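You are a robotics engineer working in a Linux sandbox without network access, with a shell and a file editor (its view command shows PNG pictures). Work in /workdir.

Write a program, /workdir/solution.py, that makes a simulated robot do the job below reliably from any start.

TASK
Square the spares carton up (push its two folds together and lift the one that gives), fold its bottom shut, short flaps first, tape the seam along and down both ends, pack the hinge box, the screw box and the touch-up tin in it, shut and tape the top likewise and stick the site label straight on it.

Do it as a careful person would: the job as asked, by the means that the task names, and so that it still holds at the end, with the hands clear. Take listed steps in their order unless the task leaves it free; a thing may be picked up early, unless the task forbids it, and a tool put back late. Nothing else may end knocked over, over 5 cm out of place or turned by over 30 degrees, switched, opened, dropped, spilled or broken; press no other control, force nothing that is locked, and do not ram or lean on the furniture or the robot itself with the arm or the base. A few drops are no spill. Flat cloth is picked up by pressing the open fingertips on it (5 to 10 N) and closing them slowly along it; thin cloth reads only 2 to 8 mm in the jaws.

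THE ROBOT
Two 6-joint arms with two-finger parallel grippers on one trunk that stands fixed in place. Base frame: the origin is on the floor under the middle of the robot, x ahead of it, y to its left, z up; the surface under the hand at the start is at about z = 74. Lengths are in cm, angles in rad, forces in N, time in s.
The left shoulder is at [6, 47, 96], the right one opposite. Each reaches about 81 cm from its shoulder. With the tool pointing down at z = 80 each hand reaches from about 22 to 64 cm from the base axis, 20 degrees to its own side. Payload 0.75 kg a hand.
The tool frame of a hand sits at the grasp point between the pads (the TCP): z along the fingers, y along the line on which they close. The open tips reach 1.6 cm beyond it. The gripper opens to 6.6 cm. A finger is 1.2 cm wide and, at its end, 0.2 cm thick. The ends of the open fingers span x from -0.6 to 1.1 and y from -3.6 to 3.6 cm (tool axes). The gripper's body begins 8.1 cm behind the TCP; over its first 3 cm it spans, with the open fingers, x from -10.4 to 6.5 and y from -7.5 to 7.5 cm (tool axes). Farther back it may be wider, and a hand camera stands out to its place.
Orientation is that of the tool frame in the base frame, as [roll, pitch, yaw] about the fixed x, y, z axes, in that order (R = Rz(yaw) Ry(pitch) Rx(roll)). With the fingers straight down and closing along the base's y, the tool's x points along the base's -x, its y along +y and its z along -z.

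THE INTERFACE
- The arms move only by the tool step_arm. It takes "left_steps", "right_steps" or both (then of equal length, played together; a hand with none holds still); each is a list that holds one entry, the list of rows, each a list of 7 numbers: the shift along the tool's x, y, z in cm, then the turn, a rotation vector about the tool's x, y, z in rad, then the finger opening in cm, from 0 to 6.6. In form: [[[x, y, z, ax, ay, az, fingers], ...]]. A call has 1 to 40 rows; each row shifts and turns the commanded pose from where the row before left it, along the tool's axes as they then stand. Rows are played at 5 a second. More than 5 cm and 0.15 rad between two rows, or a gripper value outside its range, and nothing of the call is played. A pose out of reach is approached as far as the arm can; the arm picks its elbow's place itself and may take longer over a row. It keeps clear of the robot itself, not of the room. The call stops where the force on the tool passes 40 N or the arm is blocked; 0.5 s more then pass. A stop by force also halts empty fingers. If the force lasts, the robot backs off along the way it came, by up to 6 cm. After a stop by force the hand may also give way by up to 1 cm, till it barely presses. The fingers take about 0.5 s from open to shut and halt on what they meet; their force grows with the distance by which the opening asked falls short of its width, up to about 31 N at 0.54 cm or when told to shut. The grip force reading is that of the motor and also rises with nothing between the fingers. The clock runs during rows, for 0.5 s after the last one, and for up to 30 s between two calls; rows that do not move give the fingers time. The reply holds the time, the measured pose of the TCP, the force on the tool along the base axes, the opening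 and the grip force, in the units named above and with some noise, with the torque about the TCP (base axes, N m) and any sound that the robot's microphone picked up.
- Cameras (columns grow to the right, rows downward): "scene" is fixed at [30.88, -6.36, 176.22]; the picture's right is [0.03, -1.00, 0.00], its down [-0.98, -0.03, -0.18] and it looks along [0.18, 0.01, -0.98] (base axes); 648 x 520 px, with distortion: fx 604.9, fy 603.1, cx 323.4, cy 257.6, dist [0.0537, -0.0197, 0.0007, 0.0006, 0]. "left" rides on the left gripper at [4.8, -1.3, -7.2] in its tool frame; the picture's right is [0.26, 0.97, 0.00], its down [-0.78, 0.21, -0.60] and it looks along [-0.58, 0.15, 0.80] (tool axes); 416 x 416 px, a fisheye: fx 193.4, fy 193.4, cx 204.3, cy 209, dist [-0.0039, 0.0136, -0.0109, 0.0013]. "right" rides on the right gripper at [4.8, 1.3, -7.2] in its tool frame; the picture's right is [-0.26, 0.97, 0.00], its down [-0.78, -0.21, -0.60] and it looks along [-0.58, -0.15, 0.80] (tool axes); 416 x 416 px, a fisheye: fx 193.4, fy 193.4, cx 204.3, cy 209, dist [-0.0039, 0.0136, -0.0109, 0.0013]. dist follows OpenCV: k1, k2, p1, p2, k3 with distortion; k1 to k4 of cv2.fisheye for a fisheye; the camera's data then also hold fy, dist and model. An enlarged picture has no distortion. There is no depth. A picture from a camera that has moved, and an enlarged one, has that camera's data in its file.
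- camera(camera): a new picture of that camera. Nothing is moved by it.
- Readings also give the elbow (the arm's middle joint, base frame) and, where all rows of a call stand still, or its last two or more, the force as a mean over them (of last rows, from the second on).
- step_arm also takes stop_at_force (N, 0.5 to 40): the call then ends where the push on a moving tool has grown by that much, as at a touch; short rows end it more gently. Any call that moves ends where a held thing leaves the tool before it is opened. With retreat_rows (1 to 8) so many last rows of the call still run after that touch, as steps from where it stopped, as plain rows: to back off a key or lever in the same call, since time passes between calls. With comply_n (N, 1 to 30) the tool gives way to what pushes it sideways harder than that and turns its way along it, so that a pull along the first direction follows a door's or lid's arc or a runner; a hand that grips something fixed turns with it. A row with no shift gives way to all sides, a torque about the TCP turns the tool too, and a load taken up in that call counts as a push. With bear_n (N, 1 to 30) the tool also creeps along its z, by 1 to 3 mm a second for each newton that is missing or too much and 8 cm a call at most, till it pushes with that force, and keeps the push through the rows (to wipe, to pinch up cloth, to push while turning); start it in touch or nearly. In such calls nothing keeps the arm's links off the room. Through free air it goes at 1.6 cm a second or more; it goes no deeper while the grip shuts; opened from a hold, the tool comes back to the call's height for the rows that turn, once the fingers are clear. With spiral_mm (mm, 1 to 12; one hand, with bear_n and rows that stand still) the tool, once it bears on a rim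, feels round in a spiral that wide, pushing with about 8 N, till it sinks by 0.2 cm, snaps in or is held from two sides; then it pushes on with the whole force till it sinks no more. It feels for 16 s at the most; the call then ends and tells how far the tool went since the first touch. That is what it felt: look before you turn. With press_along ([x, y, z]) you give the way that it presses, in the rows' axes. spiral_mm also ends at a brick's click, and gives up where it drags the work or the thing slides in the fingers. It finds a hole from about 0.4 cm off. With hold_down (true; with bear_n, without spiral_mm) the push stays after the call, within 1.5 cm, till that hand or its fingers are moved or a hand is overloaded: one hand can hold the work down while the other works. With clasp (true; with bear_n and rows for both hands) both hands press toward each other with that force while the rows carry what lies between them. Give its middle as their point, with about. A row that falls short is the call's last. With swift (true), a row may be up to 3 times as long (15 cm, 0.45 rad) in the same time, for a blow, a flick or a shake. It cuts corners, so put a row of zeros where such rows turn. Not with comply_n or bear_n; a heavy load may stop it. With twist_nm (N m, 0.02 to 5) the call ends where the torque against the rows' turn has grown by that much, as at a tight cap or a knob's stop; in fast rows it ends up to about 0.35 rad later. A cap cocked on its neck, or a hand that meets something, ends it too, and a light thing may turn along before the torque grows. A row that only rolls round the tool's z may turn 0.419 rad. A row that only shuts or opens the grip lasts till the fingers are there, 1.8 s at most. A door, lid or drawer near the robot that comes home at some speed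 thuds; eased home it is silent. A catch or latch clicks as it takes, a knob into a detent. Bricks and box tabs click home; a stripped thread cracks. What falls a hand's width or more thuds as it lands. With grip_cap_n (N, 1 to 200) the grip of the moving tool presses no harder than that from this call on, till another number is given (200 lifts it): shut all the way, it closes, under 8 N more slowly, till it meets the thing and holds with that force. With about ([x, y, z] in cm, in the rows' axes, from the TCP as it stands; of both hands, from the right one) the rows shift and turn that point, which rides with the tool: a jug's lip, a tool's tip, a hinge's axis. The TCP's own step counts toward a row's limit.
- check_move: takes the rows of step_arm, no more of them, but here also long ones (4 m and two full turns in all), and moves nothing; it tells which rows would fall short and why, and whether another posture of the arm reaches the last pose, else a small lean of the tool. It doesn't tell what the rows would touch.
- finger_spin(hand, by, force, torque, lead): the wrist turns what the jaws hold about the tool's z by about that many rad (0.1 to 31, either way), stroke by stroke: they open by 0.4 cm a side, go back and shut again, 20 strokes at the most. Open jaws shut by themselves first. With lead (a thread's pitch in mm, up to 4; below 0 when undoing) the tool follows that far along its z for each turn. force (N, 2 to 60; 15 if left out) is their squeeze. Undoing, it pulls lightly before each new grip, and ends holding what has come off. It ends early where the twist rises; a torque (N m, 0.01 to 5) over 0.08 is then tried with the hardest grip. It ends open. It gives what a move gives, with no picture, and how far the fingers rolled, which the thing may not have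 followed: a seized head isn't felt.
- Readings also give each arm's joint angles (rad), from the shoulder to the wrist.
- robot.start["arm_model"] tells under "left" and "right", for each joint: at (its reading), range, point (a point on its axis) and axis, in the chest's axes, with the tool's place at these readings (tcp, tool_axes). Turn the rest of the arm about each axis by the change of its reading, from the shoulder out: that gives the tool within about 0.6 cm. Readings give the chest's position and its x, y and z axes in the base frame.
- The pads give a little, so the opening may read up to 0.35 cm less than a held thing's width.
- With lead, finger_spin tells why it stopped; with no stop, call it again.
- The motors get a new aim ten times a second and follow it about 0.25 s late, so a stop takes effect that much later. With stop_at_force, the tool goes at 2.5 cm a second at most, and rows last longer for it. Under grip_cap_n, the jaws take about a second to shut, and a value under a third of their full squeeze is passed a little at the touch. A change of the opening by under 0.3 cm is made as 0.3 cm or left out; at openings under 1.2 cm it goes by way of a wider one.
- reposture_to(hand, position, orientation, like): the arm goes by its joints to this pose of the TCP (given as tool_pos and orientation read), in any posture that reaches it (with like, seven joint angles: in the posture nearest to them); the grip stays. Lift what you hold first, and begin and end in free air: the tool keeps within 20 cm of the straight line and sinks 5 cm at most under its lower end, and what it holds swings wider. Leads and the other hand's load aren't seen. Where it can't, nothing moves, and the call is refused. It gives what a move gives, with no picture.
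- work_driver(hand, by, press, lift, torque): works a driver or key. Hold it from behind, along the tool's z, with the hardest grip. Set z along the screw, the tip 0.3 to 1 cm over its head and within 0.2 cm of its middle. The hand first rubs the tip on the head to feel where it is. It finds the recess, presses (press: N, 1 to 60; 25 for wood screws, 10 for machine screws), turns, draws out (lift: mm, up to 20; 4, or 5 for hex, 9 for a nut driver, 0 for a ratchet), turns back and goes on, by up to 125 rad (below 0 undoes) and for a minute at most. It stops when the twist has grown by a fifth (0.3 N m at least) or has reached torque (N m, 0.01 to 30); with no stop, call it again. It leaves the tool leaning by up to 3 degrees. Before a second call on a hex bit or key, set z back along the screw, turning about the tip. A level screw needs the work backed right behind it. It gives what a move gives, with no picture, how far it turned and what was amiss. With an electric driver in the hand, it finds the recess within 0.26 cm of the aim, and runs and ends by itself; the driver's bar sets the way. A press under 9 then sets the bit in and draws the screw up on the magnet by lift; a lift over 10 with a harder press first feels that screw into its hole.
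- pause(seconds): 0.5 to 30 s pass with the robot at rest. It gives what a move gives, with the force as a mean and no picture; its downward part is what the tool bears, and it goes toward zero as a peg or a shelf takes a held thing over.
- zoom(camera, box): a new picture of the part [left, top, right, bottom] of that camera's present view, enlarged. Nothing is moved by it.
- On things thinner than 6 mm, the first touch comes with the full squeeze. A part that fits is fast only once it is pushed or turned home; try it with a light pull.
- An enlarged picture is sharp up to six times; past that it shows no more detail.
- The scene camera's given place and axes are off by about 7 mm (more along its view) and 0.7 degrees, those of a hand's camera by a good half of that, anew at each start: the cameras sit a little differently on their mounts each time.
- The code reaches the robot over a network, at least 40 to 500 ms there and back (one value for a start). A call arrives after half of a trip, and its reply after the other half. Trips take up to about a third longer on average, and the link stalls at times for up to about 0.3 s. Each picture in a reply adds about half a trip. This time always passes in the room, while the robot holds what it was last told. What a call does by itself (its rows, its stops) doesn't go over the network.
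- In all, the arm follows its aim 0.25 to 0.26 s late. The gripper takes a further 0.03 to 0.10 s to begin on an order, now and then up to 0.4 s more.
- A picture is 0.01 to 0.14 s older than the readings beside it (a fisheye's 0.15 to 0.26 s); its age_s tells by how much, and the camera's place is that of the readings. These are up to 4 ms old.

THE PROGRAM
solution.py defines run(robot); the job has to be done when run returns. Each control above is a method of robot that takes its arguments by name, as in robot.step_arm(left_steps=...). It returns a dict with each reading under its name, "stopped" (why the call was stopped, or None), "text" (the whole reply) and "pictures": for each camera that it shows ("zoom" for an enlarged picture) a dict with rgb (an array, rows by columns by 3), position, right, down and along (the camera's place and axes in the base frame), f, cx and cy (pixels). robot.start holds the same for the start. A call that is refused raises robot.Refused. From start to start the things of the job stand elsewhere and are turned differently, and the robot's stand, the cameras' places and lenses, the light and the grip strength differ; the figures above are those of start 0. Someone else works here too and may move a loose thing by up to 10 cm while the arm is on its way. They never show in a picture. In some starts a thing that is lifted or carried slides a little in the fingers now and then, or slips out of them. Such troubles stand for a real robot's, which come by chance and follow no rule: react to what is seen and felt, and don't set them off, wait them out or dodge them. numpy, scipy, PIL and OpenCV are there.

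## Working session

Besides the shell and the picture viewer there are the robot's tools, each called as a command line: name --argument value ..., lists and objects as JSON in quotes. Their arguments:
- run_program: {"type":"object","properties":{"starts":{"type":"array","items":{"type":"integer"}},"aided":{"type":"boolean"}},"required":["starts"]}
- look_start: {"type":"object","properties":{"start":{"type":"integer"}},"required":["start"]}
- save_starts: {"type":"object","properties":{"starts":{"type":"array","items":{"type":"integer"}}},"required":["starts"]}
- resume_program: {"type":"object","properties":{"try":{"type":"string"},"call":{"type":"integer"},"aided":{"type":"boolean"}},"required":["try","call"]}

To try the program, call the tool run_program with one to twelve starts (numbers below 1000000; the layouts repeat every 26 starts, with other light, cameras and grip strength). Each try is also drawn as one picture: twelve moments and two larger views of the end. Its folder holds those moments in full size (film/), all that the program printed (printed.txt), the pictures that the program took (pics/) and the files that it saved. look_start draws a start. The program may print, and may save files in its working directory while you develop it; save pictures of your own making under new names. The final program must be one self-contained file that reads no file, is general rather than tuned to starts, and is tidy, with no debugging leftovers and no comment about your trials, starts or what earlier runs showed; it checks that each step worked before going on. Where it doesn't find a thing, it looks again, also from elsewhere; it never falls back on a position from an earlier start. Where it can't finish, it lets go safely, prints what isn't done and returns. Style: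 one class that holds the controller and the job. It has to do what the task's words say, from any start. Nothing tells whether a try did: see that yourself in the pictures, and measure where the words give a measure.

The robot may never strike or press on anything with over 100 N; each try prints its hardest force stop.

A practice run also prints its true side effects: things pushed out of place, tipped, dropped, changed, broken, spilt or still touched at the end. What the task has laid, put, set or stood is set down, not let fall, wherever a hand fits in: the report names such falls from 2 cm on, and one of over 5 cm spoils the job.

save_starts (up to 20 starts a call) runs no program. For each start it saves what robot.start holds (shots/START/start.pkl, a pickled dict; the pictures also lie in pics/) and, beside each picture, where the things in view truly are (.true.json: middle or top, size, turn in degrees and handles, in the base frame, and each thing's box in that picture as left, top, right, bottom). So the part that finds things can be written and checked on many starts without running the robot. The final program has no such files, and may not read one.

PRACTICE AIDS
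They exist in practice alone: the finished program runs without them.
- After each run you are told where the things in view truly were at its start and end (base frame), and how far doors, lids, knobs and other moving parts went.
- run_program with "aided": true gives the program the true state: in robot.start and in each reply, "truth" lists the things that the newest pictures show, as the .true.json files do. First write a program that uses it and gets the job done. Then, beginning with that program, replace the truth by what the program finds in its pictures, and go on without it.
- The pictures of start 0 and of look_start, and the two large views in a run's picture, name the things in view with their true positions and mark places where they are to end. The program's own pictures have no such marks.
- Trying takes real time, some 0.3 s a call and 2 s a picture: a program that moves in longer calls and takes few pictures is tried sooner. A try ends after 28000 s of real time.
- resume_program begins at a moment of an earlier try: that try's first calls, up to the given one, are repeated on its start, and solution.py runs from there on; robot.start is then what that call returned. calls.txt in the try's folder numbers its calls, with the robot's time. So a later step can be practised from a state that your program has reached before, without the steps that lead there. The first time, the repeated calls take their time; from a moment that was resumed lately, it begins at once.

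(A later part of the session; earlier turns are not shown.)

```bash
cd /workdir/src; cat 25_scripts.py
```

```text
# ---------------------------------------------------------------- the moves
#
# A script is a list of steps. A step holds the arguments of Packer.move. With 'free' its hand finds its own way
# to the pose; 'passes' gives points that the work passes through, 'rests' those on which it comes to stand.
# 'settle' names hands that are then in free air, 'feel' those on the table, 'holding' those with card in their jaws;
# 'sound' is what must be heard.

REMARKS = ('passes', 'rests', 'holding', 'sound', 'settle', 'feel')
ROLLER = np.array([14.1, -5.2, 3.1])
GUN_BALLS = np.array([(3.65, 0.9, 2.9, 6), (10.5, -2.5, 2.9, 2.9), (14.1, -5.2, 1.5, 1.4), (14.1, -5.2, 4.7, 1.4), (-13.5, -1.75, 2.8, 1.9)])
DEEPEST = {'inverted': 135, 'upright': 127}  # how far the short flaps can be bent in
PLACES = {'hinge box': (-6.7, -17), 'screw box': (6.7, 17), 'tin': (0, 0)}  # where along the seam each is packed, and the hand's roll there
DRIFT = np.array([0.3, -1, 3.5])  # how the carton gives way while its long flaps are folded
PITCH = 19  # the lean at which the hand's cameras fit between the long flaps
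FLAP_OF = {'left': 0, 'right': 1}  # the short flap next to each hand while the seam runs across


def both(make, *values):
    """The poses of both hands for each of the values."""
    return {hand: [make(hand, value) for value in values] for hand in HANDS}


def unloaded(*hands):
    return {hand: np.zeros(3) for hand in hands}


def opened(width, hands=HANDS):
    return {hand: width for hand in hands}


def pinching(frame, along, out, lean, side=1):
    """The hand with a flap between its pads, leaning along the crease."""
    return frame @ pose([along, 0, out], axes(-Z * cos(lean) - X * sin(lean), side * X))


def nudging(rim, i, angle, along=0, lean=45, swing=0, out=6.5):
    """The hand with its fingertips on the outside of a flap."""
    R = wall(rim, i)[:3, :3] @ Rz(swing) @ axes(Y * sin(lean) - Z * cos(lean), -Y)
    return tip_at(app(flap(rim, i, angle), [along, -0.2, out]), R, (0.6 * np.clip((angle + lean - 90) / 20, -1, 1), 0, 1.6))


def at_fold(spot, hand, across, up, lean, corner=-0.6, facing=1):
    """The hand beside the lying carton, leaning away from it, with a corner of its fingertips at this place."""
    inward = -SIDE[hand] * Y
    R = axes(inward * sin(lean) - Z * cos(lean), facing * inward)
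    return placed(spot) @ tip_at([-1.5, across, up], R, (facing * corner, 0, 1.6))


def flat_points(spot):
    return hull(lying([*spot[:3], 2]), 8.6, -18.8, 2)


def dragging(start, end):
    """Presses on the flat carton and draws it along."""
    def pressing(spot, up):
        return tip_at(app(placed(spot), [-2, -11, up]), axes(unit([0.2, 0.15, -1]), -X))
    return [dict(right=pressing(start, 6), jaws={'right': 6.6}, free=True),
            dict(right=[pressing(start, 1.3)] * 2, push={'right': [0 * Z, -12 * Z]}, speed=6),
            dict(right=pressing(end, 1.3), speed=6, passes=flat_points(end)),
            dict(right=[pressing(end, 1.3), pressing(end, 6)], push=unloaded('right'))]


def landing(hands, jaw):
    """Sets both hands' fingertips on the table, to feel its height; hands gives their poses at a height."""
    return [dict(left=hands('left', 6), jaws={'left': jaw}, free=True), dict(right=hands('right', 6), jaws={'right': jaw}, free=True),
            dict(both(hands, 1), speed=8, settle=HANDS),
            dict(both(hands, 0), push=dict.fromkeys(HANDS, -12 * Z), speed=3, wait=1, feel=HANDS)]


def shifting(start, end, lean=20, facing=1):
    """Takes the flat carton by its two folds and slides it; lean and facing are the left hand's."""
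    def beside(hand, spot, away, up):
        style = (lean, -0.6, facing) if hand == 'left' else (3, -0.6, -1)
        return at_fold(spot, hand, -8.5 + SIDE[hand] * (21.6 + away), up, *style)
    way = np.linspace(start[:3], end[:3], 4)
    return landing(lambda hand, up: beside(hand, start, 1.2, up), 5) + [
        dict(both(lambda hand, up: beside(hand, start, 1.2, up), 1), push=unloaded(*HANDS), speed=5),
        dict(both(lambda hand, away: beside(hand, start, away, 0.2), 1, 0), speed=4),
        dict(push={hand: -4 * SIDE[hand] * Rz(start[2])[:, 1] for hand in HANDS}),
        dict(both(lambda hand, spot: beside(hand, spot, 0, 0.2), *way), speed=7, passes=np.vstack([flat_points(s) for s in way])),
        dict(push=unloaded(*HANDS)),
        dict(both(lambda hand, up: beside(hand, end, 1.5, up), 0.7, 7))]


def arc(spot, angle, radius, press=0.0, lean=28):
    """The right hand on the short wall next to it, as that wall stands at this angle."""
    return at_fold(spot, 'right', -12 - radius * cos(angle) + press * sin(angle), 0.4 + radius * sin(angle) + press * cos(angle), lean, 0.6)


def squeezing(spot, height, force):
    """Pushes the flat carton's folds together, each at the height of its crease."""
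    def right(across, up):
        return at_fold(spot, 'right', across, up, 28, 0.6)
    across = Rz(spot[2])[:, 1]
    return landing(lambda hand, up: at_fold(spot, hand, *((13.6, up, 20) if hand == 'left' else (-31, up, 28))), 4) + [
        dict(right=right(-29.8, height + 0.9), push={'left': -16 * Z, 'right': 0 * Z}, speed=4),
        dict(right=right(-29.6, height + 0.2), speed=3, settle=['right']),
        dict(right=[right(-29.5, height), right(-28.4, height)], speed=2, passes=flat_points(spot)),
        dict(push={'left': -16 * Z - 0.4 * force * across, 'right': force * across}, wait=1)]


def levering(spot):
    """Lifts the right fold while it is still pushed."""
    across = Rz(spot[2])[:, 1]
    return [dict(right=arc(spot, 7, 16.5), speed=3),
            dict(right=[arc(spot, angle, 16.5) for angle in (13, 24, 35)], speed=4,
                 push={'left': [-14 * Z - 0.4 * force * across for force in (10, 6, 4)], 'right': [force * across for force in (10, 6, 4)]})]


def lowering(spot):
    """Lays the lifted fold down again."""
    return [dict(right=[arc(spot, angle, 16.4) for angle in (24, 13, 3)], push={'left': -8 * Z}, speed=5),
            dict(push=unloaded(*HANDS)),
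            dict(left=[at_fold(spot, 'left', 14.5, up, 20) for up in (1, 7)], right=[at_fold(spot, 'right', -31, up, 28) for up in (2, 7)])]


def raising(spot):
    """Swings the right fold up and far beyond square, as the card springs back."""
    return [dict(left=at_fold(spot, 'left', 13.6, -0.1, 40), right=arc(spot, 45, 16.4, -0.2), push={'left': -8 * Z, 'right': 0 * Z}, speed=5),
            dict(right=[arc(spot, angle, 16.4, -0.3) for angle in (60, 75, 90)], speed=6),
            dict(push=unloaded('left')),
            dict(left=[at_fold(spot, 'left', 15.5, 1, 40), at_fold(spot, 'left', 30, 19, 30)]),
            dict(right=[arc(spot, angle, 16.7, 0.2 * (angle > 120)) for angle in range(100, 141, 10)], speed=7,
                 passes=np.vstack([hull(lying([*spot[:3], angle]), 8.6, -18.8, angle) for angle in (110, 135)])),
            dict(right=[arc(spot, angle, 15, 0.6, 28 if angle > 110 else 45) for angle in range(135, 59, -15)], speed=8),
            dict(right=shifted(arc(spot, 60, 18, -2, 45), 8 * Z))]


def standing_up(spot, turn, end):
    """Pinches the short bottom flaps of the lying carton and stands it on its top flaps; turn is where it turns (x, y, lift)."""
    def hands(hand, rim, angle, out=6, lean=38):
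        return pinching(flap(rim, FLAP_OF[hand], angle, 93), 2.5 * SIDE[hand], out, -lean * SIDE[hand], SIDE[hand])

    def first(hand, away):
        place = app(flap(lying(spot), FLAP_OF[hand], 0, spot[3]), [2.5 * SIDE[hand], 0, 6])
        return back(pose(place, hands(hand, square, 0)[:3, :3]), away) @ pose(R=Ry(2.5 * away))

    def turned(angle):
        x, y, yaw = np.array([turn[0], turn[1], end[2] - 90]) + max(0, 1 - angle / 45) * (middle - [turn[0], turn[1], end[2] - 90])
        height = TABLE + 2 + 13.7 * sin(angle) + 8.9 * cos(angle) + turn[2] * sin(angle)
        return pose([x, y, height], Rz(yaw) @ Ry(angle)) @ pose(-5.1 * X, np.column_stack([Y, -Z, -X]))

    middle = np.r_[app(lying(spot), -5.1 * Z)[:2], spot[2]]
    square, down = lying([*middle, 90]), placed(end, RIM['inverted'] + 0.1)
    way = [turned(angle) for angle in range(15, 91, 15)] + [shifted(down, 1.2 * Z)]
    return [dict(left=first('left', 6), jaws={'left': 3.5}, free=True), dict(right=first('right', 6), jaws={'right': 3.5}, free=True),
            dict(both(first, 0), speed=6),
            dict(jaws=opened(0), wait=3, grip_cap_n=200, holding=HANDS),
            dict(both(lambda hand, rim: hands(hand, rim, -10), turned(0)), speed=5),
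            dict(both(lambda hand, rim: hands(hand, rim, -20), *way), speed=10, passes=np.vstack([hull(rim, 8.6, -18.8) for rim in way])),
            dict(both(lambda hand, angle: hands(hand, down, angle), -20, -5), speed=4, rests=hull(down, 0, 0)),
            dict(jaws=opened(4), wait=3),
            dict(both(lambda hand, out: hands(hand, down, -5, out, 22), 11.5))]


def squaring(spot):
    """All that is done to the carton where it lies."""
    return squeezing(spot, 0.9, 17) + levering(spot) + raising(spot) + standing_up(np.r_[spot, 76], (38, -2, 0), (40, -2, 90))[:3]


def creasing(state, spot):
    """Bends both short flaps in so far that they stay nearly shut; it takes the pads' grip to keep the tube from shearing."""
    def hands(hand, angle):
        side, pitch = SIDE[hand], np.interp(angle, (70, 115), (0, PITCH))
        R = wall(rim, FLAP_OF[hand], spot[3])[:3, :3] @ Rx(np.interp(angle, (0, 90), (12, 20)))
        return tip_at(app(flap(rim, FLAP_OF[hand], angle, spot[3]), [-1.4 * side * pitch / PITCH, -0.2, 6.8]),
                      R @ axes(-side * X * sin(pitch) - Z * cos(pitch), side * X), (0, 2 * side, 1.6))

    def bending(angles):
        return {hand: [flap(rim, FLAP_OF[hand], angle)[:3, 1] * np.interp(angle, (first, 20, 135), (0, 3, 8)) for angle in angles] for hand in HANDS}
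    rim, first = placed(spot, RIM[state]), min(5, *np.r_[spot, 0, 0][4:6]) - 13
    down, up = np.linspace(first, DEEPEST[state], 11), np.linspace(DEEPEST[state] - 15, 50, 5)
    return [dict(left=back(hands('left', first), 6), jaws={'left': 4}, free=True), dict(right=back(hands('right', first), 6), jaws={'right': 4}, free=True),
            dict(both(hands, *down), push=bending(down), speed=10),
            dict(both(hands, *up), push=bending([70, 20, first]), speed=10),
            dict(both(lambda hand, away: back(hands(hand, 50), away), 7))]


def carrying(state, start, end, lift):
    """Moves the carton by its upright long flaps."""
    def hands(hand, spot, up=0.0, away=0):
        return back(pinching(flap(placed(spot, RIM[state] + up), 2 + (hand == 'left'), 0), 4, 6.5, 35 if hand == 'left' else 10), away)
    way, bottom = np.linspace(start[:3], end[:3], 5), TABLE - RIM[state]
    return [dict(left=hands('left', start, 0, 6), jaws={'left': 4}, free=True), dict(right=hands('right', start, 0, 6), jaws={'right': 4}, free=True),
            dict(both(hands, start), speed=8),
            dict(jaws=opened(0), wait=3, grip_cap_n=200, holding=HANDS),
            dict(both(lambda hand, spot: hands(hand, spot, lift), *way), speed=10,
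                 passes=np.vstack([hull(placed(spot, RIM[state]), 8.6, bottom) for spot in way[1:]])),
            dict(both(lambda hand, spot: hands(hand, spot, 0.1), end), speed=4, rests=hull(placed(end), 0, 0)),
            dict(jaws=opened(3.5), wait=3),
            dict(both(lambda hand, away: hands(hand, end, 0, away), 6))]


def tucking(rim, rest):
    """The right hand's spread fingers hold both short flaps down while the left hand folds the left long flap over them."""
    def pinch(angle):
        return pinching(flap(rim, 3, angle), 9.5, 6.3, 65)

    def wedge(up):
        return rim @ tip_at([0, 1.5, up], axes(-Z, Y))
    flare = (8.95 - 8.6 * sin(rest)) / math.tan(math.radians(21))
    return [dict(left=back(pinch(0), 6), jaws={'left': 4}, free=True), dict(right=wedge(10), jaws={'right': 3.5}, free=True),
            dict(left=pinch(0), speed=8),
            dict(jaws={'left': 0}, wait=3, grip_cap_n=200, holding=['left']),
            dict(right=wedge(8.6 * cos(rest) - 0.4 - flare), speed=8),
            dict(jaws={'right': 6.6}, wait=4),
            dict(right=wedge(-flare - 0.9), speed=3),
            dict(left=[pinch(angle) for angle in (10, 20, 30, 40)], push={'left': -5 * Z}, speed=5),
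            dict(jaws={'right': 3}, push={'left': -2.5 * Z}, wait=2),
            dict(right=wedge(11), speed=10),
            dict(right=nudging(rim, 2, -25, 1, out=9), jaws={'right': 0}, free=True),
            dict(left=[pinch(angle) for angle in (50, 60, 71)], push={'left': -2.5 * Z}, speed=6),
            dict(left=[pinch(angle) for angle in (55, 40)], push=unloaded('left'), speed=6),
            dict(jaws={'left': 3}, wait=3),
            dict(left=back(pinch(40), 6))]


def closing(rim):
    """Folds both long flaps down and leaves the left hand's spread fingers holding them."""
    def left(*angles):
        return [nudging(rim, 3, angle, swing=35) for angle in angles]

    def right(*angles):
        return [nudging(rim, 2, angle, 1) for angle in angles]

    def straddle(angle):
        return tip_at(app(flap(rim, 3, angle), [5, -0.3, 6.3]) + 2.45 * across, rim[:3, :3] @ axes(-X - Z, -Z), (0.6, 0, 1.6))
    across = rim[:3, 1]
    return [dict(left=left(-5)[0], jaws={'left': 0}, free=True), dict(right=right(-25)[0], jaws={'right': 0}, free=True),
            dict(left=left(15, 30, 45, 60, 75, 90), right=right(-20, -10, -3, 3, 5, 5), speed=6),
            dict(push={'left': -22 * Z}),
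            dict(right=right(20, 35, 50, 65, 80, 90), speed=6,
                 push={'right': [-a * across - b * Z for a, b in ((6, 2), (6, 4), (5, 6), (3, 8), (1, 9), (0, 18))],
                       'left': [a * across - 22 * Z for a in (3, 3, 3, 2, 0, 0)]}),
            dict(left=left(75, 60, 35, 15), push=unloaded('left'), speed=8),
            dict(left=[shifted(left(15)[0], 4 * Z), shifted(straddle(30), 6 * Z), straddle(30)], jaws={'left': 4.6}),
            dict(left=[straddle(angle) for angle in (50, 65, 80, 90)], speed=6,
                 push={'left': [a * across - b * Z for a, b in ((1, 1), (2, 4), (1, 8), (0, 12))]}),
            dict(right=back(right(90)[0], 8), push={'right': 0 * Z, 'left': -26 * Z})]


def taping(rim, grip, far=126, near=27):
    """Rolls the gun up the far end, along the seam and down the near end; the left hand keeps the carton still.

    Far and near are its slopes at the two ends. It has to lie well back there, or the push would prise the jaws open.
    """
    def roller(along, up, slope):
        return rim @ tip_at([along, 0, up], axes(Y, -X * cos(slope) - Z * sin(slope)), ROLLER) @ grip

    def lifted(*marks):
        return dict(right=[roller(*mark) for mark in marks], push=unloaded('right'), speed=6)

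    def pressed(way, marks, sound='rip'):
        return [dict(right=roller(*mark), push={'right': 7 * rim[:3, :3] @ way}, speed=5, sound=sound) for mark in marks]

    def seam(first, last):
        return pressed(-Z, [(along, 1.4, np.interp(along, (-11, -3, 11), (98, 84, 48))) for along in range(first, last + 1, 2)])
    hold = nudging(rim, 3, 90, 3, swing=10, out=2.5)
    return [dict(right=roller(-16, -7, far - 12), free=True, load=gun_load(grip)),
            dict(lifted((-14.4, -6.6, far - 3)), settle=['right']),
            *pressed(X, [(-13.6, -6.3, far)], ''), *pressed(X, [(-13.6, up, far) for up in (-5, -3, -1)]),
            lifted((-13.9, -1, far - 2), (-14, 2.2, 110), (-11.2, 2.4, 98)),
            *seam(-11, -3),
            dict(push=unloaded('left')),
            dict(left=shifted(hold, 4 * Z), jaws={'left': 0}, free=True), dict(left=hold, speed=8),
            dict(push={'left': -26 * Z}),
            *seam(-1, 11),
            lifted((11.2, 1.8, 48), (14.4, 2, 38), (14.6, -0.8, near)),
            *pressed(-X, [(13.6, -1, near), (13.6, -3, near + 3), (13.6, -5, near + 8)]), *pressed(-X, [(13.6, -6.3, near + 13)], ''),
            dict(lifted((13.9, -6.3, near + 13), (17, -4.5, 48), (21, -1, 55), (19, 4, 62)), sound='snap'),
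            dict(push=unloaded('left')), dict(left=back(hold, 7))]


def gun_grip(turn=0):
    """The hand on the gun's handle, close to the roll, in the gun's frame."""
    return pose(HANDLE, Rz(turn) @ Rx(180))


def gripping(T):
    return [dict(right=shifted(T, 10 * Z), jaws={'right': 5.5}, free=True), dict(right=[shifted(T, 5 * Z), T], speed=8),
            dict(jaws={'right': 0}, wait=3, grip_cap_n=200)]


def gun_load(grip):
    held = inv(grip)
    return {'balls': carried(held, GUN_BALLS), 'point': app(held, ROLLER), 'weight': 3.5, 'middle': app(held, [2, 0, 2.9])}


def taking(name, spot, hold, draw):
    """The left hand takes one of the goods with this hold and lifts it, after drawing it aside."""
    T = placed(spot) @ hold
    box = np.array(list(itertools.product(np.linspace(-0.5, 0.5, 5), (-0.5, 0.5), (0.5, 1)))) * GOODS[name]
    return [dict(left=shifted(T, 9 * Z), jaws={'left': 6.6}, free=True),
            dict(left=[shifted(T, 4 * Z), T], speed=8),
            dict(jaws={'left': 0}, wait=6, grip_cap_n=15),
            dict(left=[shifted(T, draw + 0.6 * Z), shifted(T, draw + 8 * Z)], speed=10, passes=app(placed(spot), box) + draw + 2 * Z)]


def goods_hold(along, turn, pitch):
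    return pose(R=Rz(turn)) @ pose([along, 0, 2.4], axes(X * sin(pitch) - Z * cos(pitch), -X))


def goods_load(name, hold):
    length, width, height = GOODS[name]
    balls = np.array([(x, 0, height / 2, 0.58 * width) for x in np.linspace(width - length, length - width, 3) / 2])
    return dict(NO_LOAD, balls=carried(inv(hold), balls), weight=1.5)


def setting_down(way, width):
    """The left hand lowers what it holds through these poses, lets go and goes back the same way."""
    return [dict(left=way[0], free=True), dict(left=way[1:-1], speed=10), dict(left=way[-1], speed=4),
            dict(jaws={'left': width + 1.1}, wait=3),
            dict(left=[back(way[-1], 3), *way[-3::-1]], speed=10)]


def parking(name, spot, hold):
    return setting_down([placed(spot, TABLE + up) @ hold for up in (8, 5, 2, 0.15)], GOODS[name][1])


def packing(name, spot, height=2.4):
    """Lowers one of the goods, held at this height over its bottom, between the upright flaps."""
    def hand(share, up):
        along, roll = np.multiply(PLACES[name], share)
        place = [along, -1.4, up + height * cos(roll) + GOODS[name][1] / 2 * abs(sin(roll))]
        return placed(spot, TABLE + 1) @ pose(place, Ry(-roll) @ Rz(-90) @ axes(X * sin(PITCH) - Z * cos(PITCH), -X))
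    return setting_down([hand(0, 20), hand(0.3, 12), hand(0.9, 6), hand(1, 2), hand(1, 0)], GOODS[name][1])


def peeling(spot, turn):
    """The left hand takes the label by the end that overhangs its feeder and draws it off."""
    def hand(away, up, short=0):
        return back(placed(spot, LABEL_HEIGHT) @ pose([-5.7 - away, 0, 0.5 + up], Rz(turn) @ axes(X * cos(20) - Z * sin(20), Y)), short)
    return [dict(left=hand(0, 0, 7), jaws={'left': 3}, free=True), dict(left=hand(0, 0), speed=5),
            dict(jaws={'left': 0}, wait=3, grip_cap_n=200),
            dict(left=[hand(2, 0.3), hand(5, 0.8), hand(9, 2), hand(12, 5), hand(12, 14)], speed=6)]


def clasping(hand, pivot, roll, slope, away=0.0):
    """The hand against a long wall of the shut carton, which is rolled about the line between the hands."""
    inward = SIDE[hand] * Y
    return pivot @ pose(R=Ry(roll)) @ tip_at(-inward * (8.9 + away + 0.6 * abs(sin(slope))), axes(inward * cos(slope) - Z * sin(slope), Z))


def sliding(start, end):
    """Slides the shut, inverted carton between both hands."""
    def hands(hand, spot, away=0):
        return clasping(hand, placed(spot, RIM['inverted'] - 6), 0, 35, away)
    way = np.linspace(start[:3], end[:3], 3)
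    return [dict(left=hands('left', start, 3), jaws={'left': 5.5}, free=True), dict(right=hands('right', start, 3), jaws={'right': 5.5}, free=True),
            dict(both(hands, start), speed=5),
            dict(push={hand: 4 * SIDE[hand] * Rz(start[2])[:, 1] for hand in HANDS}),
            dict(both(hands, *way), speed=5, passes=hull(placed(end), 18.8, 0), rests=hull(placed(end), 0, 0)),
            dict(push=unloaded(*HANDS)),
            dict(both(lambda hand, away: hands(hand, end, away), 3))]


def flipping(start, end):
    """Clasps the inverted carton by its long walls and turns it over in the air."""
    def rolled(hand, roll, height=94.0, away=0):
        return clasping(hand, placed(end, height), roll, 8 * cos(roll), away)
    pivot, rolls = placed(start, RIM['inverted'] - 7), range(0, 181, 15)
    swept = [hull(placed(end, 94) @ pose(R=Ry(roll)) @ pose(7 * Z), 0, -18.8) for roll in rolls[::2]]
    return [dict(left=clasping('left', pivot, 0, 8, 2.5), jaws={'left': 5.5}, free=True),
            dict(right=clasping('right', pivot, 0, 8, 2.5), jaws={'right': 5.5}, free=True),
            dict(both(lambda hand, away: clasping(hand, pivot, 0, 8, away), 0), speed=5),
            dict(push={hand: 9 * SIDE[hand] * pivot[:3, 1] for hand in HANDS}),
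            dict(both(lambda hand, up: clasping(hand, shifted(pivot, up * Z), 0, 8), 3.3), speed=8),
            dict(both(rolled, *rolls), speed=10, passes=np.vstack(swept)),
            dict(both(lambda hand, height: rolled(hand, 180, height), 84, 81.2), speed=6, rests=hull(placed(end), 0, 0), passes=hull(placed(end), 19, 0)),
            dict(push=unloaded(*HANDS)),
            dict(both(lambda hand, away: rolled(hand, 180, 82, away), 3), speed=6)]


def labelling(rim):
    """Lays the label, which hangs from the left hand, on the lid, and presses it down with the right."""
    def lay(e, z):
        return rim @ pose([e, -4.2, z], axes(-X * cos(20) - Z * sin(20), -Y))

    def dab(e, z):
        return rim @ tip_at([e, -4.3, z], axes(-Z * cos(25) - Y * sin(25), Y))

    def press(e):
        return [dict(right=dab(e, 2), speed=8), dict(right=[dab(e, 0.2)] * 2, push={'right': [0 * Z, -8 * Z]}, speed=3, wait=1)]

    def lift(e):
        return [dict(right=dab(e, 2), push=unloaded('right'), speed=5)]
    return [dict(left=lay(3.9, 11), free=True), dict(left=lay(3.9, 7), speed=6),
            dict(left=[lay(3.9, 5.5), lay(4.9, 3.5), lay(5.5, 1.2)], speed=3),
            dict(right=dab(-4, 6), jaws={'right': 0}, free=True),
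            *press(-4), *lift(-4), *press(-1.5), *lift(-1.5), *press(1),
            dict(left=lay(5.5, 1.8), jaws={'left': 1.4}, wait=2),
            dict(left=lay(9, 1.8), speed=2), dict(left=[lay(11, 3), lay(11, 8)], speed=6),
            *lift(1), *press(4.2), *lift(4.2), dict(right=dab(4.2, 8))]
```

```bash
cd /workdir/src; cat 40_motion.py 45_planning.py
```

```text
class Packer:
    """Drives the two soft arms in true space, looks at the work and does the job."""

    def __init__(self, robot):
        self.robot, self.now = robot, robot.start
        self.errors = {'left': np.zeros(18), 'right': np.zeros(18), 'scene': np.zeros(6), 'known': np.zeros(6)}
        self.q = {h: self.joints(h) for h in HANDS}
        self.sent = {h: pose(self.reading(h)[:3, 3], DOWN) for h in HANDS}
        self.jaw = {h: 6.6 for h in HANDS}
        self.trail = {h: np.zeros(6) for h in HANDS}
        self.push = {h: np.zeros(3) for h in HANDS}
        self.load = {h: NO_LOAD for h in HANDS}
        self.obstacles = dict(STAND)
        self.grey, self.spots, self.stations = {}, {}, {}
        self.edges, self.zone, self.grip_on_gun = None, np.zeros((0, 4)), None
        self.heard = []

    # ------------------------------------------------------------ readings

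    def call(self, name, **arguments):
        try:
            reply = getattr(self.robot, name)(**arguments)
        except self.robot.Refused as refusal:
            raise RuntimeError(f'{name} was refused: {refusal}')
        if 'left_tool_pos' in reply:
            self.now = reply
        self.heard += re.findall(r'\w+', ' '.join(re.findall('heard: (.*)', reply['text'])))
        return reply

    def reading(self, hand):
        return pose(self.now[hand + '_tool_pos'], Rotation.from_euler('xyz', self.now[hand + '_orientation']).as_matrix())

    def motors(self, hand):
        rough = np.delete(self.now[hand + '_joint angles'], 2)
        return ik_near(hand, self.reading(hand), rough)[0] if abs(rough[4]) > 0.1 and rough[2] > 0.3 else rough

    def joints(self, hand):
        return self.motors(hand) + self.errors[hand][:6]

    def place(self, hand, q):
        return footing(hand, self.errors[hand]) @ fk(hand, q)

    def tool(self, hand):
        return self.place(hand, self.joints(hand))

    def aim(self, hand):
        return self.place(hand, self.q[hand])

    def width(self, hand):
        return self.now[hand + '_gripper_width']

    # ------------------------------------------------------------ moving

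    def room(self, hand, q):
        """How far the nearest joint is from its stop."""
        motors = q - self.errors[hand][:6]
        return min((motors - LIMITS[:, 0]).min(), (LIMITS[:, 1] - motors).min())

    def posture(self, hand, T, flipped=False, near=None):
        T = inv(footing(hand, self.errors[hand])) @ T
        q, spare = ik(hand, T, flipped) if near is None else ik_near(hand, T, near)
        if spare < 0.3 or self.room(hand, q) < 0.03:
            raise RuntimeError(f'the {hand} hand cannot reach {T[:3, 3].round()}')
        return q

    def rows(self, keys, pushes, speed):
        """For each hand, rows of joint angles and push that run through its key poses (straight) or key postures."""
        paths = {h: [np.r_[self.q[h], self.push[h]]] for h in keys}
        for i in range(max(map(len, keys.values()))):
            count, excess = 1, 2
            while excess > 1.001:
                parts, excess = {}, 0
                for h in keys:
                    goal, q, push = keys[h][min(i, len(keys[h]) - 1)], paths[h][-1][:6], paths[h][-1][6:]
                    qs = [q]
                    for t in np.arange(1, count + 1) / count:
                        qs.append(q + (goal - q) * t if goal.ndim == 1 else self.posture(h, blend(self.place(h, q), goal, t), near=qs[-1]))
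                    final = fk(h, qs[-1])[:3, :3].T @ pushes[h][min(i, len(pushes[h]) - 1)] if h in pushes else push
                    parts[h] = np.hstack([qs, np.linspace(push, final, count + 1)])[1:]
                    excess = max(excess, norm(final - push) / count / 2.5)
                    for a, b in zip(qs, qs[1:]):
                        step, turn = apart(fk(h, a), fk(h, b))
                        excess = max(excess, step / min(speed / 5, 3.8), turn / min(speed / 60, 0.115), np.abs(b - a).max() / 0.2)
                if count > 300:
                    raise RuntimeError('a path runs through a singular posture')
                count = max(count + 1, math.ceil(count * excess))
            for h in keys:
                paths[h] += list(parts[h])
        return paths

    def order(self, hand, row, change):
        """The pose to ask for so that the soft arm comes to rest at the row's joint angles with the row's push."""
        q, load = row[:6], self.load[hand]
        self.trail[hand] = np.clip(self.trail[hand] + change[:6] / 0.003, -1, 1)
        down = TRAIL_DOWN + np.eye(6)[1] * 0.028 * max(0.0, math.sin(q[1] + CRANK + 0.1))
        friction = self.trail[hand] * np.where(self.trail[hand] > 0, TRAIL_UP, down)
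        bend = give(hand, q, row[6:], load['point']) + give(hand, q, load['weight'] * fk(hand, q)[2, :3], load['middle'])
        return fk(hand, q - self.errors[hand][:6] + bend + friction)

    def move(self, left=None, right=None, speed=18.0, jaws=None, push=None, wait=0, **options):
        """Moves through poses or postures; push gives the force that each hand is to exert at each of them."""
        keys = {h: [k] if isinstance(k, np.ndarray) else list(k) for h, k in zip(HANDS, (left, right)) if k is not None}
        pushes = {h: np.atleast_2d(force) for h, force in (push or {}).items()}
        for h in [*(jaws or {}), *pushes]:
            keys.setdefault(h, [self.q[h]])
        paths = {h: path + path[-1:] * wait for h, path in self.rows(keys, pushes, speed).items()}
        self.jaw.update(jaws or {})
        total = min(map(len, paths.values())) - 1
        for first in range(0, total, 40):
            last = min(total, first + 40)
            orders, steps = {h: [self.sent[h]] for h in paths}, {h + '_steps': [[]] for h in paths}
            for (h, path), i in itertools.product(paths.items(), range(first, last)):
                A, B = orders[h][-1], self.order(h, path[i + 1], path[i + 1] - path[i])
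                step, turn = apart(A, B)
                orders[h].append(blend(A, B, 1 / max(1, step / 4.95, turn / 0.149)))
                D = inv(A) @ orders[h][-1]
                steps[h + '_steps'][0].append(np.r_[D[:3, 3], rotvec(D[:3, :3]), self.jaw[h]].tolist())
            reply = self.call('step_arm', **steps, **options)
            if reply['stopped'] or 'out of reach' in reply['text']:
                self.catch_up(reply['text'], orders)
                raise RuntimeError('a move ended early: ' + (reply['stopped'] or 'out of reach'))
            for h, path in paths.items():
                self.sent[h], self.q[h], self.push[h] = orders[h][-1], path[last][:6], path[last][6:]

    def catch_up(self, text, orders):
        """Finds out where the commands stand after a call that ended early."""
        for h in HANDS:
            here = self.reading(h)
            if 'now the measured one' in text:
                self.sent[h] = here
            elif h in orders:
                way = [blend(A, B, t) for A, B in zip(orders[h], orders[h][1:]) for t in np.linspace(0, 1, 11)]
                self.sent[h] = min(way, key=lambda T: np.dot(apart(T, here), (1, 3)))
            else:
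                continue
            self.q[h], self.push[h] = self.joints(h), np.zeros(3)

    def grip(self, hands, width, **options):
        self.move(jaws={h: width for h in hands}, wait=3, **options)

    def relax(self, *hands):
        self.move(push={h: np.zeros(3) for h in hands})

    def settle(self, *hands):
        """In free air: takes what the hands are off their aim out of the moves that follow."""
        for h in hands:
            self.sent[h] = self.reading(h) @ inv(fk(h, self.q[h] - self.errors[h][:6])) @ self.sent[h]

    def reposture(self, hand, q):
        """Goes by the joints, as a wrist has to in order to flip over."""
        motors = q - self.errors[hand][:6]
        T = fk(hand, motors)
        reply = self.call('reposture_to', hand=hand, position=T[:3, 3].tolist(), like=np.insert(motors, 2, 0).tolist(),
                          orientation=Rotation.from_matrix(T[:3, :3]).as_euler('xyz').tolist())
        if reply['stopped']:
            self.catch_up(reply['text'], {hand: [self.reading(hand)] * 2})
            raise RuntimeError('a move ended early: ' + reply['stopped'])
        self.sent[hand], self.q[hand] = T, q

    # ------------------------------------------------------------ finding a free way

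    def balls(self, hand, q, jaw=None, load=None):
        T, elbow, wrist = links(hand, q)
        own = np.vstack([hand_balls(hand, self.jaw[hand] if jaw is None else jaw), (load or self.load[hand])['balls']])
        forearm = np.column_stack([np.linspace(wrist, elbow, 8), np.full(8, 3.6)])
        return carried(footing(hand, self.errors[hand]), np.vstack([carried(T, own), forearm]))

    def route(self, hand, goal, jaw, margin=2.5):
        """Postures up to the goal that keep clear of everything known, less so only near a tight start or end."""
        start, other = self.q[hand], self.balls(OTHER[hand], self.q[OTHER[hand]])
        low, high = LIMITS.T + self.errors[hand][:6] + [[0.1], [-0.1]]
        (low if goal[4] > 0 else high)[4] = math.copysign(0.25, goal[4])

        def body(q):
            return self.balls(hand, q, jaw)

        def distances(balls):
            return np.array([gap_between(balls, other)] + [gap(balls, o) for o in self.obstacles.values()])

        ends = [(body(q), distances(body(q)) - 0.25) for q in (start, goal)]

        def free(q):
            balls = body(q)
            need = np.min([slack + 0.2 * norm((balls - end)[:, :3]).max() for end, slack in ends], axis=0)
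            return np.all(distances(balls) >= np.minimum(need, margin)) and strength(hand, q, self.load[hand]['weight']) > 0

        def clear(a, b):
            count = math.ceil((norm((body(a) - body(b))[:, :3]).max() + 5 * np.abs(a - b).max()) / 1.5) + 1
            return all(free(a + (b - a) * i / count) for i in sorted(range(1, count + 1), key=lambda i: i * 0.618 % 1))

        def tree(q):
            T = fk(hand, q)
            ways = [[q]]
            for step in (-4 * T[:3, 2], -8 * T[:3, 2], 6 * Z, 12 * Z, 22 * Z, 8 * Z - 5 * T[:3, 2],
                         8 * unit(shoulder(hand) - T[:3, 3]) - 8 * T[:3, 2]):
                out, spare = ik_near(hand, shifted(T, step), q)
                if spare > 1 and np.all(out > low) and np.all(out < high) and clear(q, out):
                    ways.append([q, out])
            return ways

        def shortcut(way):
            if len(way) == 1:
                return []
            i = next(i for i in range(len(way) - 1, 0, -1) if i == 1 or clear(way[0], way[i]))
            return [way[i]] + shortcut(way[i:])

        if clear(start, goal):
            return [goal]
        trees, random = (tree(start), tree(goal)), np.random.default_rng(0)
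        for a, b in sorted(itertools.product(*trees), key=lambda pair: np.abs(pair[0][-1] - pair[1][-1]) @ SWEEP):
            if clear(a[-1], b[-1]):
                return shortcut(a + b[::-1])
        for i in range(1500):
            aim = np.clip(start + random.random() * (goal - start) + random.normal(0, 0.25 + i / 1500, 6), low, high)
            way = min(trees[i % 2], key=lambda w: np.abs(w[-1] - aim) @ SWEEP)
            new = way[-1] + (aim - way[-1]) * min(1, 25 / (np.abs(way[-1] - aim) @ SWEEP))
            if clear(way[-1], new):
                trees[i % 2].append(way + [new])
                for rest in sorted(trees[1 - i % 2], key=lambda w: np.abs(w[-1] - new) @ SWEEP)[:2]:
                    if clear(new, rest[-1]):
                        return shortcut((way + [new] + rest[::-1])[::-1 if i % 2 else 1])
        raise RuntimeError(f'no free way for the {hand} hand')

    def travel(self, hand, goal, jaw=None, **options):
        """Goes through free air to a pose or posture, round all that is known."""
        goal = goal if goal.ndim == 1 else self.posture(hand, goal)
        jaw = self.jaw[hand] if jaw is None else jaw
        if goal[4] * self.q[hand][4] < 0:
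            roll, bend = (goal + self.q[hand])[[3, 5]] / 2, 0.3 * np.sign(goal[4])
            self.travel(hand, np.array([0.35, -0.6, 2.1, roll[0], -bend, roll[1]]), jaw)
            self.reposture(hand, np.array([0.35, -0.6, 2.1, roll[0], bend, roll[1]]))
        self.move(**{hand: self.route(hand, goal, max(jaw, self.jaw[hand]))}, jaws={hand: jaw}, wait=1, **options)
        self.settle(hand)


    # ------------------------------------------------------------ planning

    def trace(self, script):
        """Follows a script on paper: the postures for its free steps, what each pose has to spare (cm) and the balls that it sweeps."""
        postures, spares, swept = {}, [], []
        for hand in HANDS:
            runs, jaw, load = [], self.jaw[hand], self.load[hand]
            for number, step in enumerate(script):
                jaw, poses = step.get('jaws', {}).get(hand, jaw), step.get(hand, [])
                for T in [poses] if isinstance(poses, np.ndarray) else poses:
                    load = step.get('load', load)
                    if step.get('free') or not runs:
                        runs.append((number, []))
                    runs[-1][1].append((inv(footing(hand, self.errors[hand])) @ T, jaw, load))
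            for number, run in runs:
                qs, spare = self.chain(hand, [T for T, _, _ in run], 0)
                if min(spare) < 1:
                    qs, spare = max((qs, spare), self.chain(hand, [T for T, _, _ in run], 1), key=lambda option: np.minimum(option[1], 1).sum())
                postures[number] = qs[0]
                spares += [min(room, strength(hand, q, load['weight'])) for room, q, (_, _, load) in zip(spare, qs, run)]
                swept += [self.balls(hand, q, jaw, load) for q, (_, jaw, load) in zip(qs, run)]
        for points in (step['passes'] for step in script if 'passes' in step):
            swept.append(np.column_stack([points, np.zeros(len(points))]))
        return postures, spares, swept

    def chain(self, hand, poses, flipped):
        qs, spare = [ik(hand, poses[0], flipped)[0]], []
        for T in poses:
            q, reach = ik_near(hand, T, qs[-1])
            qs.append(q)
            spare.append(min(reach + 0.3, 25 * self.room(hand, q), (-20 if flipped else 20) * q[4] - 3))
        return qs[1:], spare

    def margins(self, script, names):
        """All that a script has to spare: in reach, from these obstacles and on the table's top."""
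        _, spares, swept = self.trace(script)
        starts, balls = np.cumsum([0] + [len(b) for b in swept[:-1]]), np.vstack(swept)
        clear = np.min([gaps(balls, self.obstacles[name]) for name in names if name in self.obstacles], axis=0)
        support = [step['rests'][:, 0].min() - self.edges[0] + 3.5 for step in script if 'rests' in step]
        return np.r_[spares, np.minimum.reduceat(clear, starts), support]

    def arrange(self, script, usual):
        """The values (x, y, yaw, ...) near the usual ones that leave the script most room."""
        def values(x):
            return np.array(usual) + (x - 10) * np.array([2, 2, 4, 2, 2, 2])[:len(x)]

        def shortfalls(x):
            return np.r_[np.maximum(0, 2 - self.margins(script(values(x)), FIXED)) ** 1.5, 0.1 * (x - 10)]
        results = []
        for first in ((0, 0), (-2, -2), (0, -3), (-1, 2), (0, 4)):
            results.append(least_squares(shortfalls, 10 + np.pad(first, (0, len(usual) - 2)), diff_step=0.003, x_scale=0.1,
                                         xtol=0.003, ftol=0.02, max_nfev=12))
            if results[-1].fun.max() < 2.5:
                break
        return values(min(results, key=lambda result: result.cost).x)

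    def choose(self, script, options, names):
        """The first of the options that leaves the script room enough, else the one that leaves most; and that room."""
        best = (None, -99)
        for option in options:
            best = max(best, (option, self.margins(script(*option), names).min()), key=lambda pair: pair[1])
            if best[1] > 0.8:
                break
        return best

    def play(self, script):
        postures, spares, _ = self.trace(script)
        if min(spares, default=1) < 0.6:
            raise RuntimeError('the work is out of reach')
        shifts, self.heard = dict.fromkeys(HANDS, 0 * Z), []
        for number, step in enumerate(script):
            if step.get('free'):
                hand = 'left' if 'left' in step else 'right'
                self.travel(hand, postures[number], step.get('jaws', {}).get(hand))
            else:
                self.move(**{key: [shifted(T, shifts[key]) for T in np.reshape(value, (-1, 4, 4))] if key in HANDS else value
                             for key, value in step.items() if key not in REMARKS})
            self.settle(*step.get('settle', ()))
            for hand in step.get('feel', ()):
                shifts[hand] = (self.tool(hand) - self.aim(hand))[2, 3] * Z
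                if shifts[hand][2] > 0.4:
                    raise RuntimeError(f'the {hand} hand did not come down to the table')
            if any(not 0.05 < self.width(hand) < 0.9 for hand in step.get('holding', ())):
                raise RuntimeError('a flap is not in the jaws')
            if step.get('sound') == 'rip':
                shifts['right'] = self.coax(step['right'], step['push']['right'], shifts['right'])
            elif step.get('sound') and step['sound'] not in self.heard:
                raise RuntimeError('the tape did not ' + step['sound'])

    def coax(self, T, force, shift):
        """Till the tape is heard to take, presses the roller harder, then farther to each side; gives the shift that it took."""
        across, first = (T @ inv(self.grip_on_gun))[:3, 2], shift
        for gain, aside in ((1.25, 0), (1.25, 1.1), (1.25, -1.1), (1.5, 0), (1.4, 2.2), (1.4, -2.2)):
            if 'rip' in self.heard:
                break
            old, shift = shift, first + aside * across
            self.move(right=[shifted(T, step) for step in (old, shift - 0.5 * unit(force), shift)], push={'right': np.outer((0, 0, gain), force)}, speed=5)
        if 'rip' not in self.heard:
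            raise RuntimeError('the tape does not take')
        self.heard = ['rip'] * min(1, self.heard.count('rip') - 1)
        return shift
```

```bash
cd /workdir/src; cat 60_job.py x_job.py st.sh dryall.sh
```

```text
    # ------------------------------------------------------------ making room

    def plan(self):
        """Chooses where on this bench each part of the work is done."""
        def shutting(state, spot):
            rim, later = placed(spot, RIM[state]), placed(spot + DRIFT, RIM[state])
            standing = dict(rests=hull(placed(spot), 0, 0), passes=hull(placed(spot), 18, 0))
            return tucking(rim, 68) + closing(later) + taping(later, gun_grip(), 123) + [standing] + (labelling(later) if state == 'upright' else [])

        def starting(state, spot):
            return creasing(state, np.r_[spot[:3], 90]) + carrying(state, spot, at['shut', state], 1.2)

        def filling(spot):
            return packing('hinge box', spot)[:3] + packing('screw box', spot)[:3]
        at = self.stations
        for name, script, usual in (
                (('shut', 'inverted'), lambda spot: shutting('inverted', spot), (42, -11, 160)),
                (('shut', 'upright'), lambda spot: shutting('upright', spot), (44, -10, 158)),
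                ('square', squaring, (44.5, np.clip(self.spots['flat'][1], -14, -6), 0)),
                (('crease', 'inverted'), lambda v: standing_up(np.r_[at['square'], 76], v[3:], v[:3])[4:] + starting('inverted', v), (39, -2, 90, 38, -2, 1)),
                ('flip', lambda spot: sliding(at['shut', 'inverted'], spot)[3:] + flipping(spot, spot), (40, -10, 180)),
                (('crease', 'upright'), lambda spot: carrying('upright', at['flip'], spot, 1.2) + filling(spot) + starting('upright', spot), (40, -2, 90))):
            at[name] = self.arrange(script, usual)
            self.reserve(script(at[name]))

    def reserve(self, script):
        """Adds what a script sweeps near the table to the zone that is kept free of the goods."""
        balls = np.vstack([self.zone, *self.trace(script)[2]])
        self.zone = balls[balls[:, 2] - balls[:, 3] < TABLE + 7]

    def make_room(self):
        """Sets aside the goods that lie in the way of the work."""
        def crowding():
            return [name for name in GOODS if name in self.obstacles and gap(self.zone, self.obstacles[name]) < 1.5]
        for _ in range(6):
            if not crowding():
                return
            name = max(crowding(), key=lambda name: min(1, self.best_hold(name, False)[1]))
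            hold = self.pick(name, False)
            spot = self.free_spot(name, hold)
            self.put(parking(name, spot, hold))
            self.note(name, spot)
            self.find(name, [self.look('left')], 5)
        raise RuntimeError('the goods are still in the way')

    def free_spot(self, name, hold):
        """A free spot, not far off, for the thing in the left hand."""
        def worth(spot):
            outline = app(placed(spot), ring)
            balls = np.column_stack([outline, np.zeros(len(outline))])
            room = min(outline[:, 0].min() - self.edges[0], self.edges[1] - outline[:, 1].max(), gap(self.zone, bulk(name, spot)) - 1.5,
                       *(gap(balls, self.obstacles[other]) - 2 for other in ('label', 'carton', *GOODS) if other in self.obstacles))
            return min(room, 2.5) - 0.02 * norm((spot - self.spots[name])[:2])
        ring = np.array(list(itertools.product((-0.5, 0, 0.5), (-0.5, 0.5), [0.5]))) * GOODS[name]
        spots = [np.array(spot) for spot in itertools.product(np.arange(self.edges[0] + 4, 62, 2), np.arange(self.edges[1] - 4.5, 12, -2), (0, 90))]
        options = [(spot + [0, 0, turn],) for spot in sorted(spots, key=worth, reverse=True)[:15] for turn in (0, 180)]
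        return self.choose(lambda spot: parking(name, spot, hold), options, self.obstacles.keys() - {'table'})[0][0]

    def best_hold(self, name, to_pack):
        """The hold on one of the goods and the way to lift it that keep clear of all else, and the room that they leave."""
        spot, length = self.spots[name], GOODS[name][0]
        away = -2.5 * Rz(self.spots['label'][2])[:, 0]
        turns = range(0, 360, 30) if name == 'tin' else (0, 180)
        turns = sorted(turns, key=lambda turn: abs(wrap(spot[2] + turn + 20)))
        alongs = np.array((0.5, 0.1, 1) if to_pack else (0, 1, -1)) * 0.35 * (length - 5)
        pitches = [PITCH] if to_pack else [0, PITCH, 35]
        options = [(goods_hold(along, turn, pitch), draw) for draw in (0 * away, away) for along in alongs for pitch in pitches for turn in turns]
        return self.choose(lambda hold, draw: taking(name, spot, hold, draw), options, self.obstacles.keys() - {'table', name})

    def hover(self, hand, name, script):
        """Brings a hand over a thing, following it if it has been moved, and gives the rest of the script for taking it."""
        for _ in range(4):
            before = self.spots[name]
            self.play(script()[:1])
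            if not self.find(name, [self.look(hand)]):
                self.withdraw(hand)
                self.locate(name)
            elif norm((self.spots[name] - before) * [1, 1, 0.1]) < 1.5:
                return script()[1:]
        raise RuntimeError(f'the {name} does not lie still')

    def pick(self, name, to_pack):
        """Takes one of the goods with the left hand; gives the hand's pose in the thing's frame."""
        def script():
            chosen[:] = self.best_hold(name, to_pack)[0]
            return taking(name, self.spots[name], *chosen)
        chosen = []
        *grasp, lift = self.hover('left', name, script)
        self.play(grasp)
        if abs(self.width('left') - GOODS[name][1] + 0.1) > 0.45:
            raise RuntimeError(f'the {name} is not in the jaws')
        hold = inv(placed(self.spots[name])) @ self.tool('left')
        del self.obstacles[name]
        self.load['left'] = goods_load(name, hold)
        self.play([lift])
        return hold

    def put(self, script):
        self.play(script[:3])
        self.load['left'] = NO_LOAD
        self.play(script[3:])

    # ------------------------------------------------------------ the job

    def bring_flat(self):
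        """Brings the flat carton to where both hands can square it."""
        station = self.stations['square']
        enough = min(1, self.margins(squaring(station), FIXED).min() - 0.7)
        for _ in range(6):
            spot = self.locate('flat')
            if self.margins(squaring(spot), FIXED).min() > enough or norm((spot - station) * [1, 1, 0.3]) < 1.2:
                return
            style = self.choose(lambda *style: shifting(spot, station, *style), itertools.product((20, 35, 8), (1, -1)), FIXED)[0]
            goal, script = station, shifting(spot, station, *style)
            if min(self.trace(script)[1]) < 0.8 or self.margins(script, ('label', 'gun')).min() < -1.4:
                goal = np.r_[self.arrange(lambda place: shifting(np.r_[place, spot[2]], station, *style), station[:2]), spot[2]]
                script = dragging(spot, goal)
            self.reserve(script)
            self.make_room()
            self.play(script)
            self.note('flat', goal)
            self.withdraw()
        raise RuntimeError('the flat carton does not follow the hands')

    def square_up(self):
        def span():
            return norm(app(self.tool('left'), [0.6, 0, 1.6]) - app(self.tool('right'), [0.6, 0, 1.6]))
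        for height, force in ((0.9, 16), (1.0, 18), (0.78, 20), (0.9, 22), (1.1, 18), (0.7, 22)):
            self.bring_flat()
            self.make_room()
            spot = self.locate('flat')
            self.play(squeezing(spot, height, force))
            shut = span()
            if shut > 39.5:
                self.play(levering(spot))
                if span() < shut - 0.9:
                    break
                self.play(lowering(spot)[:1])
            self.play(lowering(spot)[1:])
            self.withdraw()
        else:
            raise RuntimeError('the flat carton does not give')
        self.play(raising(spot))
        self.note('lying', np.r_[spot, 76])
        self.withdraw()
        if self.locate('lying')[3] < 55:
            raise RuntimeError('the carton did not stay open')

    def stand_up(self):
        station, spot = self.stations['crease', 'inverted'], self.spots['lying']
        turn = self.arrange(lambda turn: standing_up(spot, turn, station)[4:], station[3:])
        self.play(standing_up(spot, turn, station))
        self.note('inverted', np.r_[station[:3], 90, 0, 0, 0, 0])
        self.withdraw()
        self.locate('inverted')

    def carry(self, state, station):
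        spot = self.spots[state]
        self.play(carrying(state, spot, station, 1.2))
        self.note(state, np.r_[station[:3], spot[3:]])
        self.withdraw()
        self.locate(state)

    def fold_shorts(self, state):
        spot, rest = self.spots[state], 0.56 * (DEEPEST[state] - 9.5)
        self.play(creasing(state, spot))
        self.withdraw()
        self.locate(state, np.r_[spot[:4], rest, rest, spot[6:]])

    def fold_longs(self, state):
        spot = self.spots[state]
        self.play(tucking(placed(spot, RIM[state]), 0.56 * (DEEPEST[state] - 9.5)))
        spot = self.locate(state, np.r_[spot[:4], 82, 82, 0, 35])
        self.play(closing(placed(spot, RIM[state])))
        self.locate(state, np.r_[spot[:3], [90] * 5])

    def take_gun(self):
        def script():
            def reaching(turn):
                return gripping(placed(self.spots['gun']) @ gun_grip(turn))
            return reaching(*self.choose(reaching, [(turn,) for turn in sorted(range(-15, 16, 3), key=abs)], ['plate'])[0])
        self.play(self.hover('right', 'gun', script))
        if not 1.6 < self.width('right') < 2.6:
            raise RuntimeError('the gun is not in the jaws')
        del self.obstacles['gun']
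        self.grip_on_gun = gun_grip()
        self.load['right'] = gun_load(self.grip_on_gun)
        self.move(right=shifted(self.aim('right'), 14 * Z), speed=8)

    def check_grip(self):
        """Sees how the gun now sits in the right hand."""
        views = [self.look('right'), self.look('scene')]
        T = gun_grip() @ inv(self.tool('right'))
        views[0]['arms'], views[1]['arms'] = np.zeros((0, 4)), carried(T, views[1]['arms'][:-len(GUN_BALLS) - 8])
        for view in views:
            view.update(mount=T @ self.eye(view), camera='known')
        spots, shares = max((self.fit(views, {'slip': (0, 0, swing)}, (1.2, 0.7, 0.4, 0.2, 0.15)) for swing in (0, 4, 9, 16, 25, 36)),
                            key=lambda result: result[1]['slip'])
        if shares['slip'] < 0.3 or not 1.6 < self.width('right') < 2.6:
            raise RuntimeError('the gun has slipped')
        self.grip_on_gun = inv(slipped(spots['slip'])) @ gun_grip()
        self.load['right'] = gun_load(self.grip_on_gun)

    def lay_gun_down(self):
        T = placed(self.spots['gun']) @ self.grip_on_gun
        self.travel('right', shifted(T, 10 * Z))
        self.move(right=shifted(T, 0.3 * Z), speed=6)
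        self.load['right'] = NO_LOAD
        self.move(right=T)
        self.grip(['right'], 5.5)
        self.move(right=shifted(T, 10 * Z))
        self.note('gun', self.spots['gun'])

    def tape(self, state):
        def script():
            def rolling(*slopes):
                return taping(placed(self.spots[state], RIM[state]), self.grip_on_gun, *slopes)
            slopes = sorted(itertools.product(range(126, 109, -4), range(27, 40, 4)), key=lambda pair: pair[1] - pair[0])
            return rolling(*self.choose(rolling, slopes, FIXED[:3])[0])
        self.take_gun()
        self.travel('right', self.trace(script())[0][0])
        self.check_grip()
        self.play(script())
        self.lay_gun_down()
        self.withdraw()
        self.locate(state)

    def turn_over(self):
        station = self.stations['flip']
        self.play(sliding(self.spots['inverted'], station))
        self.note('inverted', np.r_[station, [90] * 5])
        self.withdraw()
        self.play(flipping(self.locate('inverted'), station))
        self.note('upright', np.r_[station, 90, 0, 0, 0, 0])
        self.withdraw()
        self.locate('upright')

    def pack(self, name):
        hold = self.pick(name, True)
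        self.put(packing(name, self.spots['upright'], hold[2, 3]))

    def stick_label(self):
        def script():
            turn = self.choose(lambda turn: peeling(self.spots['label'], turn), [(t,) for t in (0, -15, 15, -30, 30, -45)], ('plate', 'carton'))[0][0]
            return peeling(self.spots['label'], turn)
        self.locate('label')
        self.play(script())
        self.play(labelling(placed(self.spots['upright'], RIM['upright'])))
        self.withdraw()

STAGES = [('survey',), ('plan',), ('make_room',), ('square_up',), ('stand_up',), ('fold_shorts', 'inverted'), ('carry', 'inverted', 'shut'), ('fold_longs', 'inverted'),
          ('tape', 'inverted'), ('turn_over',), ('carry', 'upright', 'crease'), ('pack', 'hinge box'), ('pack', 'screw box'), ('pack', 'tin'),
          ('fold_shorts', 'upright'), ('carry', 'upright', 'shut'), ('fold_longs', 'upright'), ('tape', 'upright'), ('stick_label',)]


REPLAN = False


def run(robot):
    import traceback
    b = Dev(robot, STATE)
    if STATE and FIRST > 1 and REPLAN: b.plan(); log(b.stations)
    try:
        for name, *a in STAGES[FIRST:LAST]:
            if name == 'carry':
                log('#### carry', a); b.carry(a[0], b.stations[a[1], a[0]]); b.angles(); b.save('carry_' + '_'.join(a))
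            else:
                b.stage_(name, *a)
            if name == 'plan': log(b.edges, b.stations)
    except Exception as e:
        log('FAILED', repr(e), [(t.name, t.lineno) for t in traceback.extract_tb(e.__traceback__)][1:])
        b.call('camera', camera='scene'); b.angles()


STATE, FIRST, LAST = '/workdir/runs/082_start26/fold_longs_inverted.pkl', 8, 11
#!/bin/bash
# st.sh RUN_DIR|- STATE_NAME FIRST LAST : build the dev program resuming from a saved state
cd /workdir/src; s=None; [ "$1" != - ] && s="'/workdir/runs/$1/$2.pkl'" && grep "^== $2 " ../runs/$1/log.txt
sed -i "s|^STATE, FIRST, LAST = .*|STATE, FIRST, LAST = $s, $3, $4|" x_job.py; python3 mk.py x_job.py
#!/bin/bash
cd /workdir/src; export OMP_NUM_THREADS=1; a=(); b=(); n=0
for i in ${@:-$(seq 0 25)}; do ((n++%2)) && b+=($i) || a+=($i); done
timeout 560 python3 dry.py ${a[@]} >/tmp/o1 2>&1 & timeout 560 python3 dry.py ${b[@]} >/tmp/o2 2>&1; wait; cat /tmp/o1 /tmp/o2 | cut -c1-${W:-220}
```

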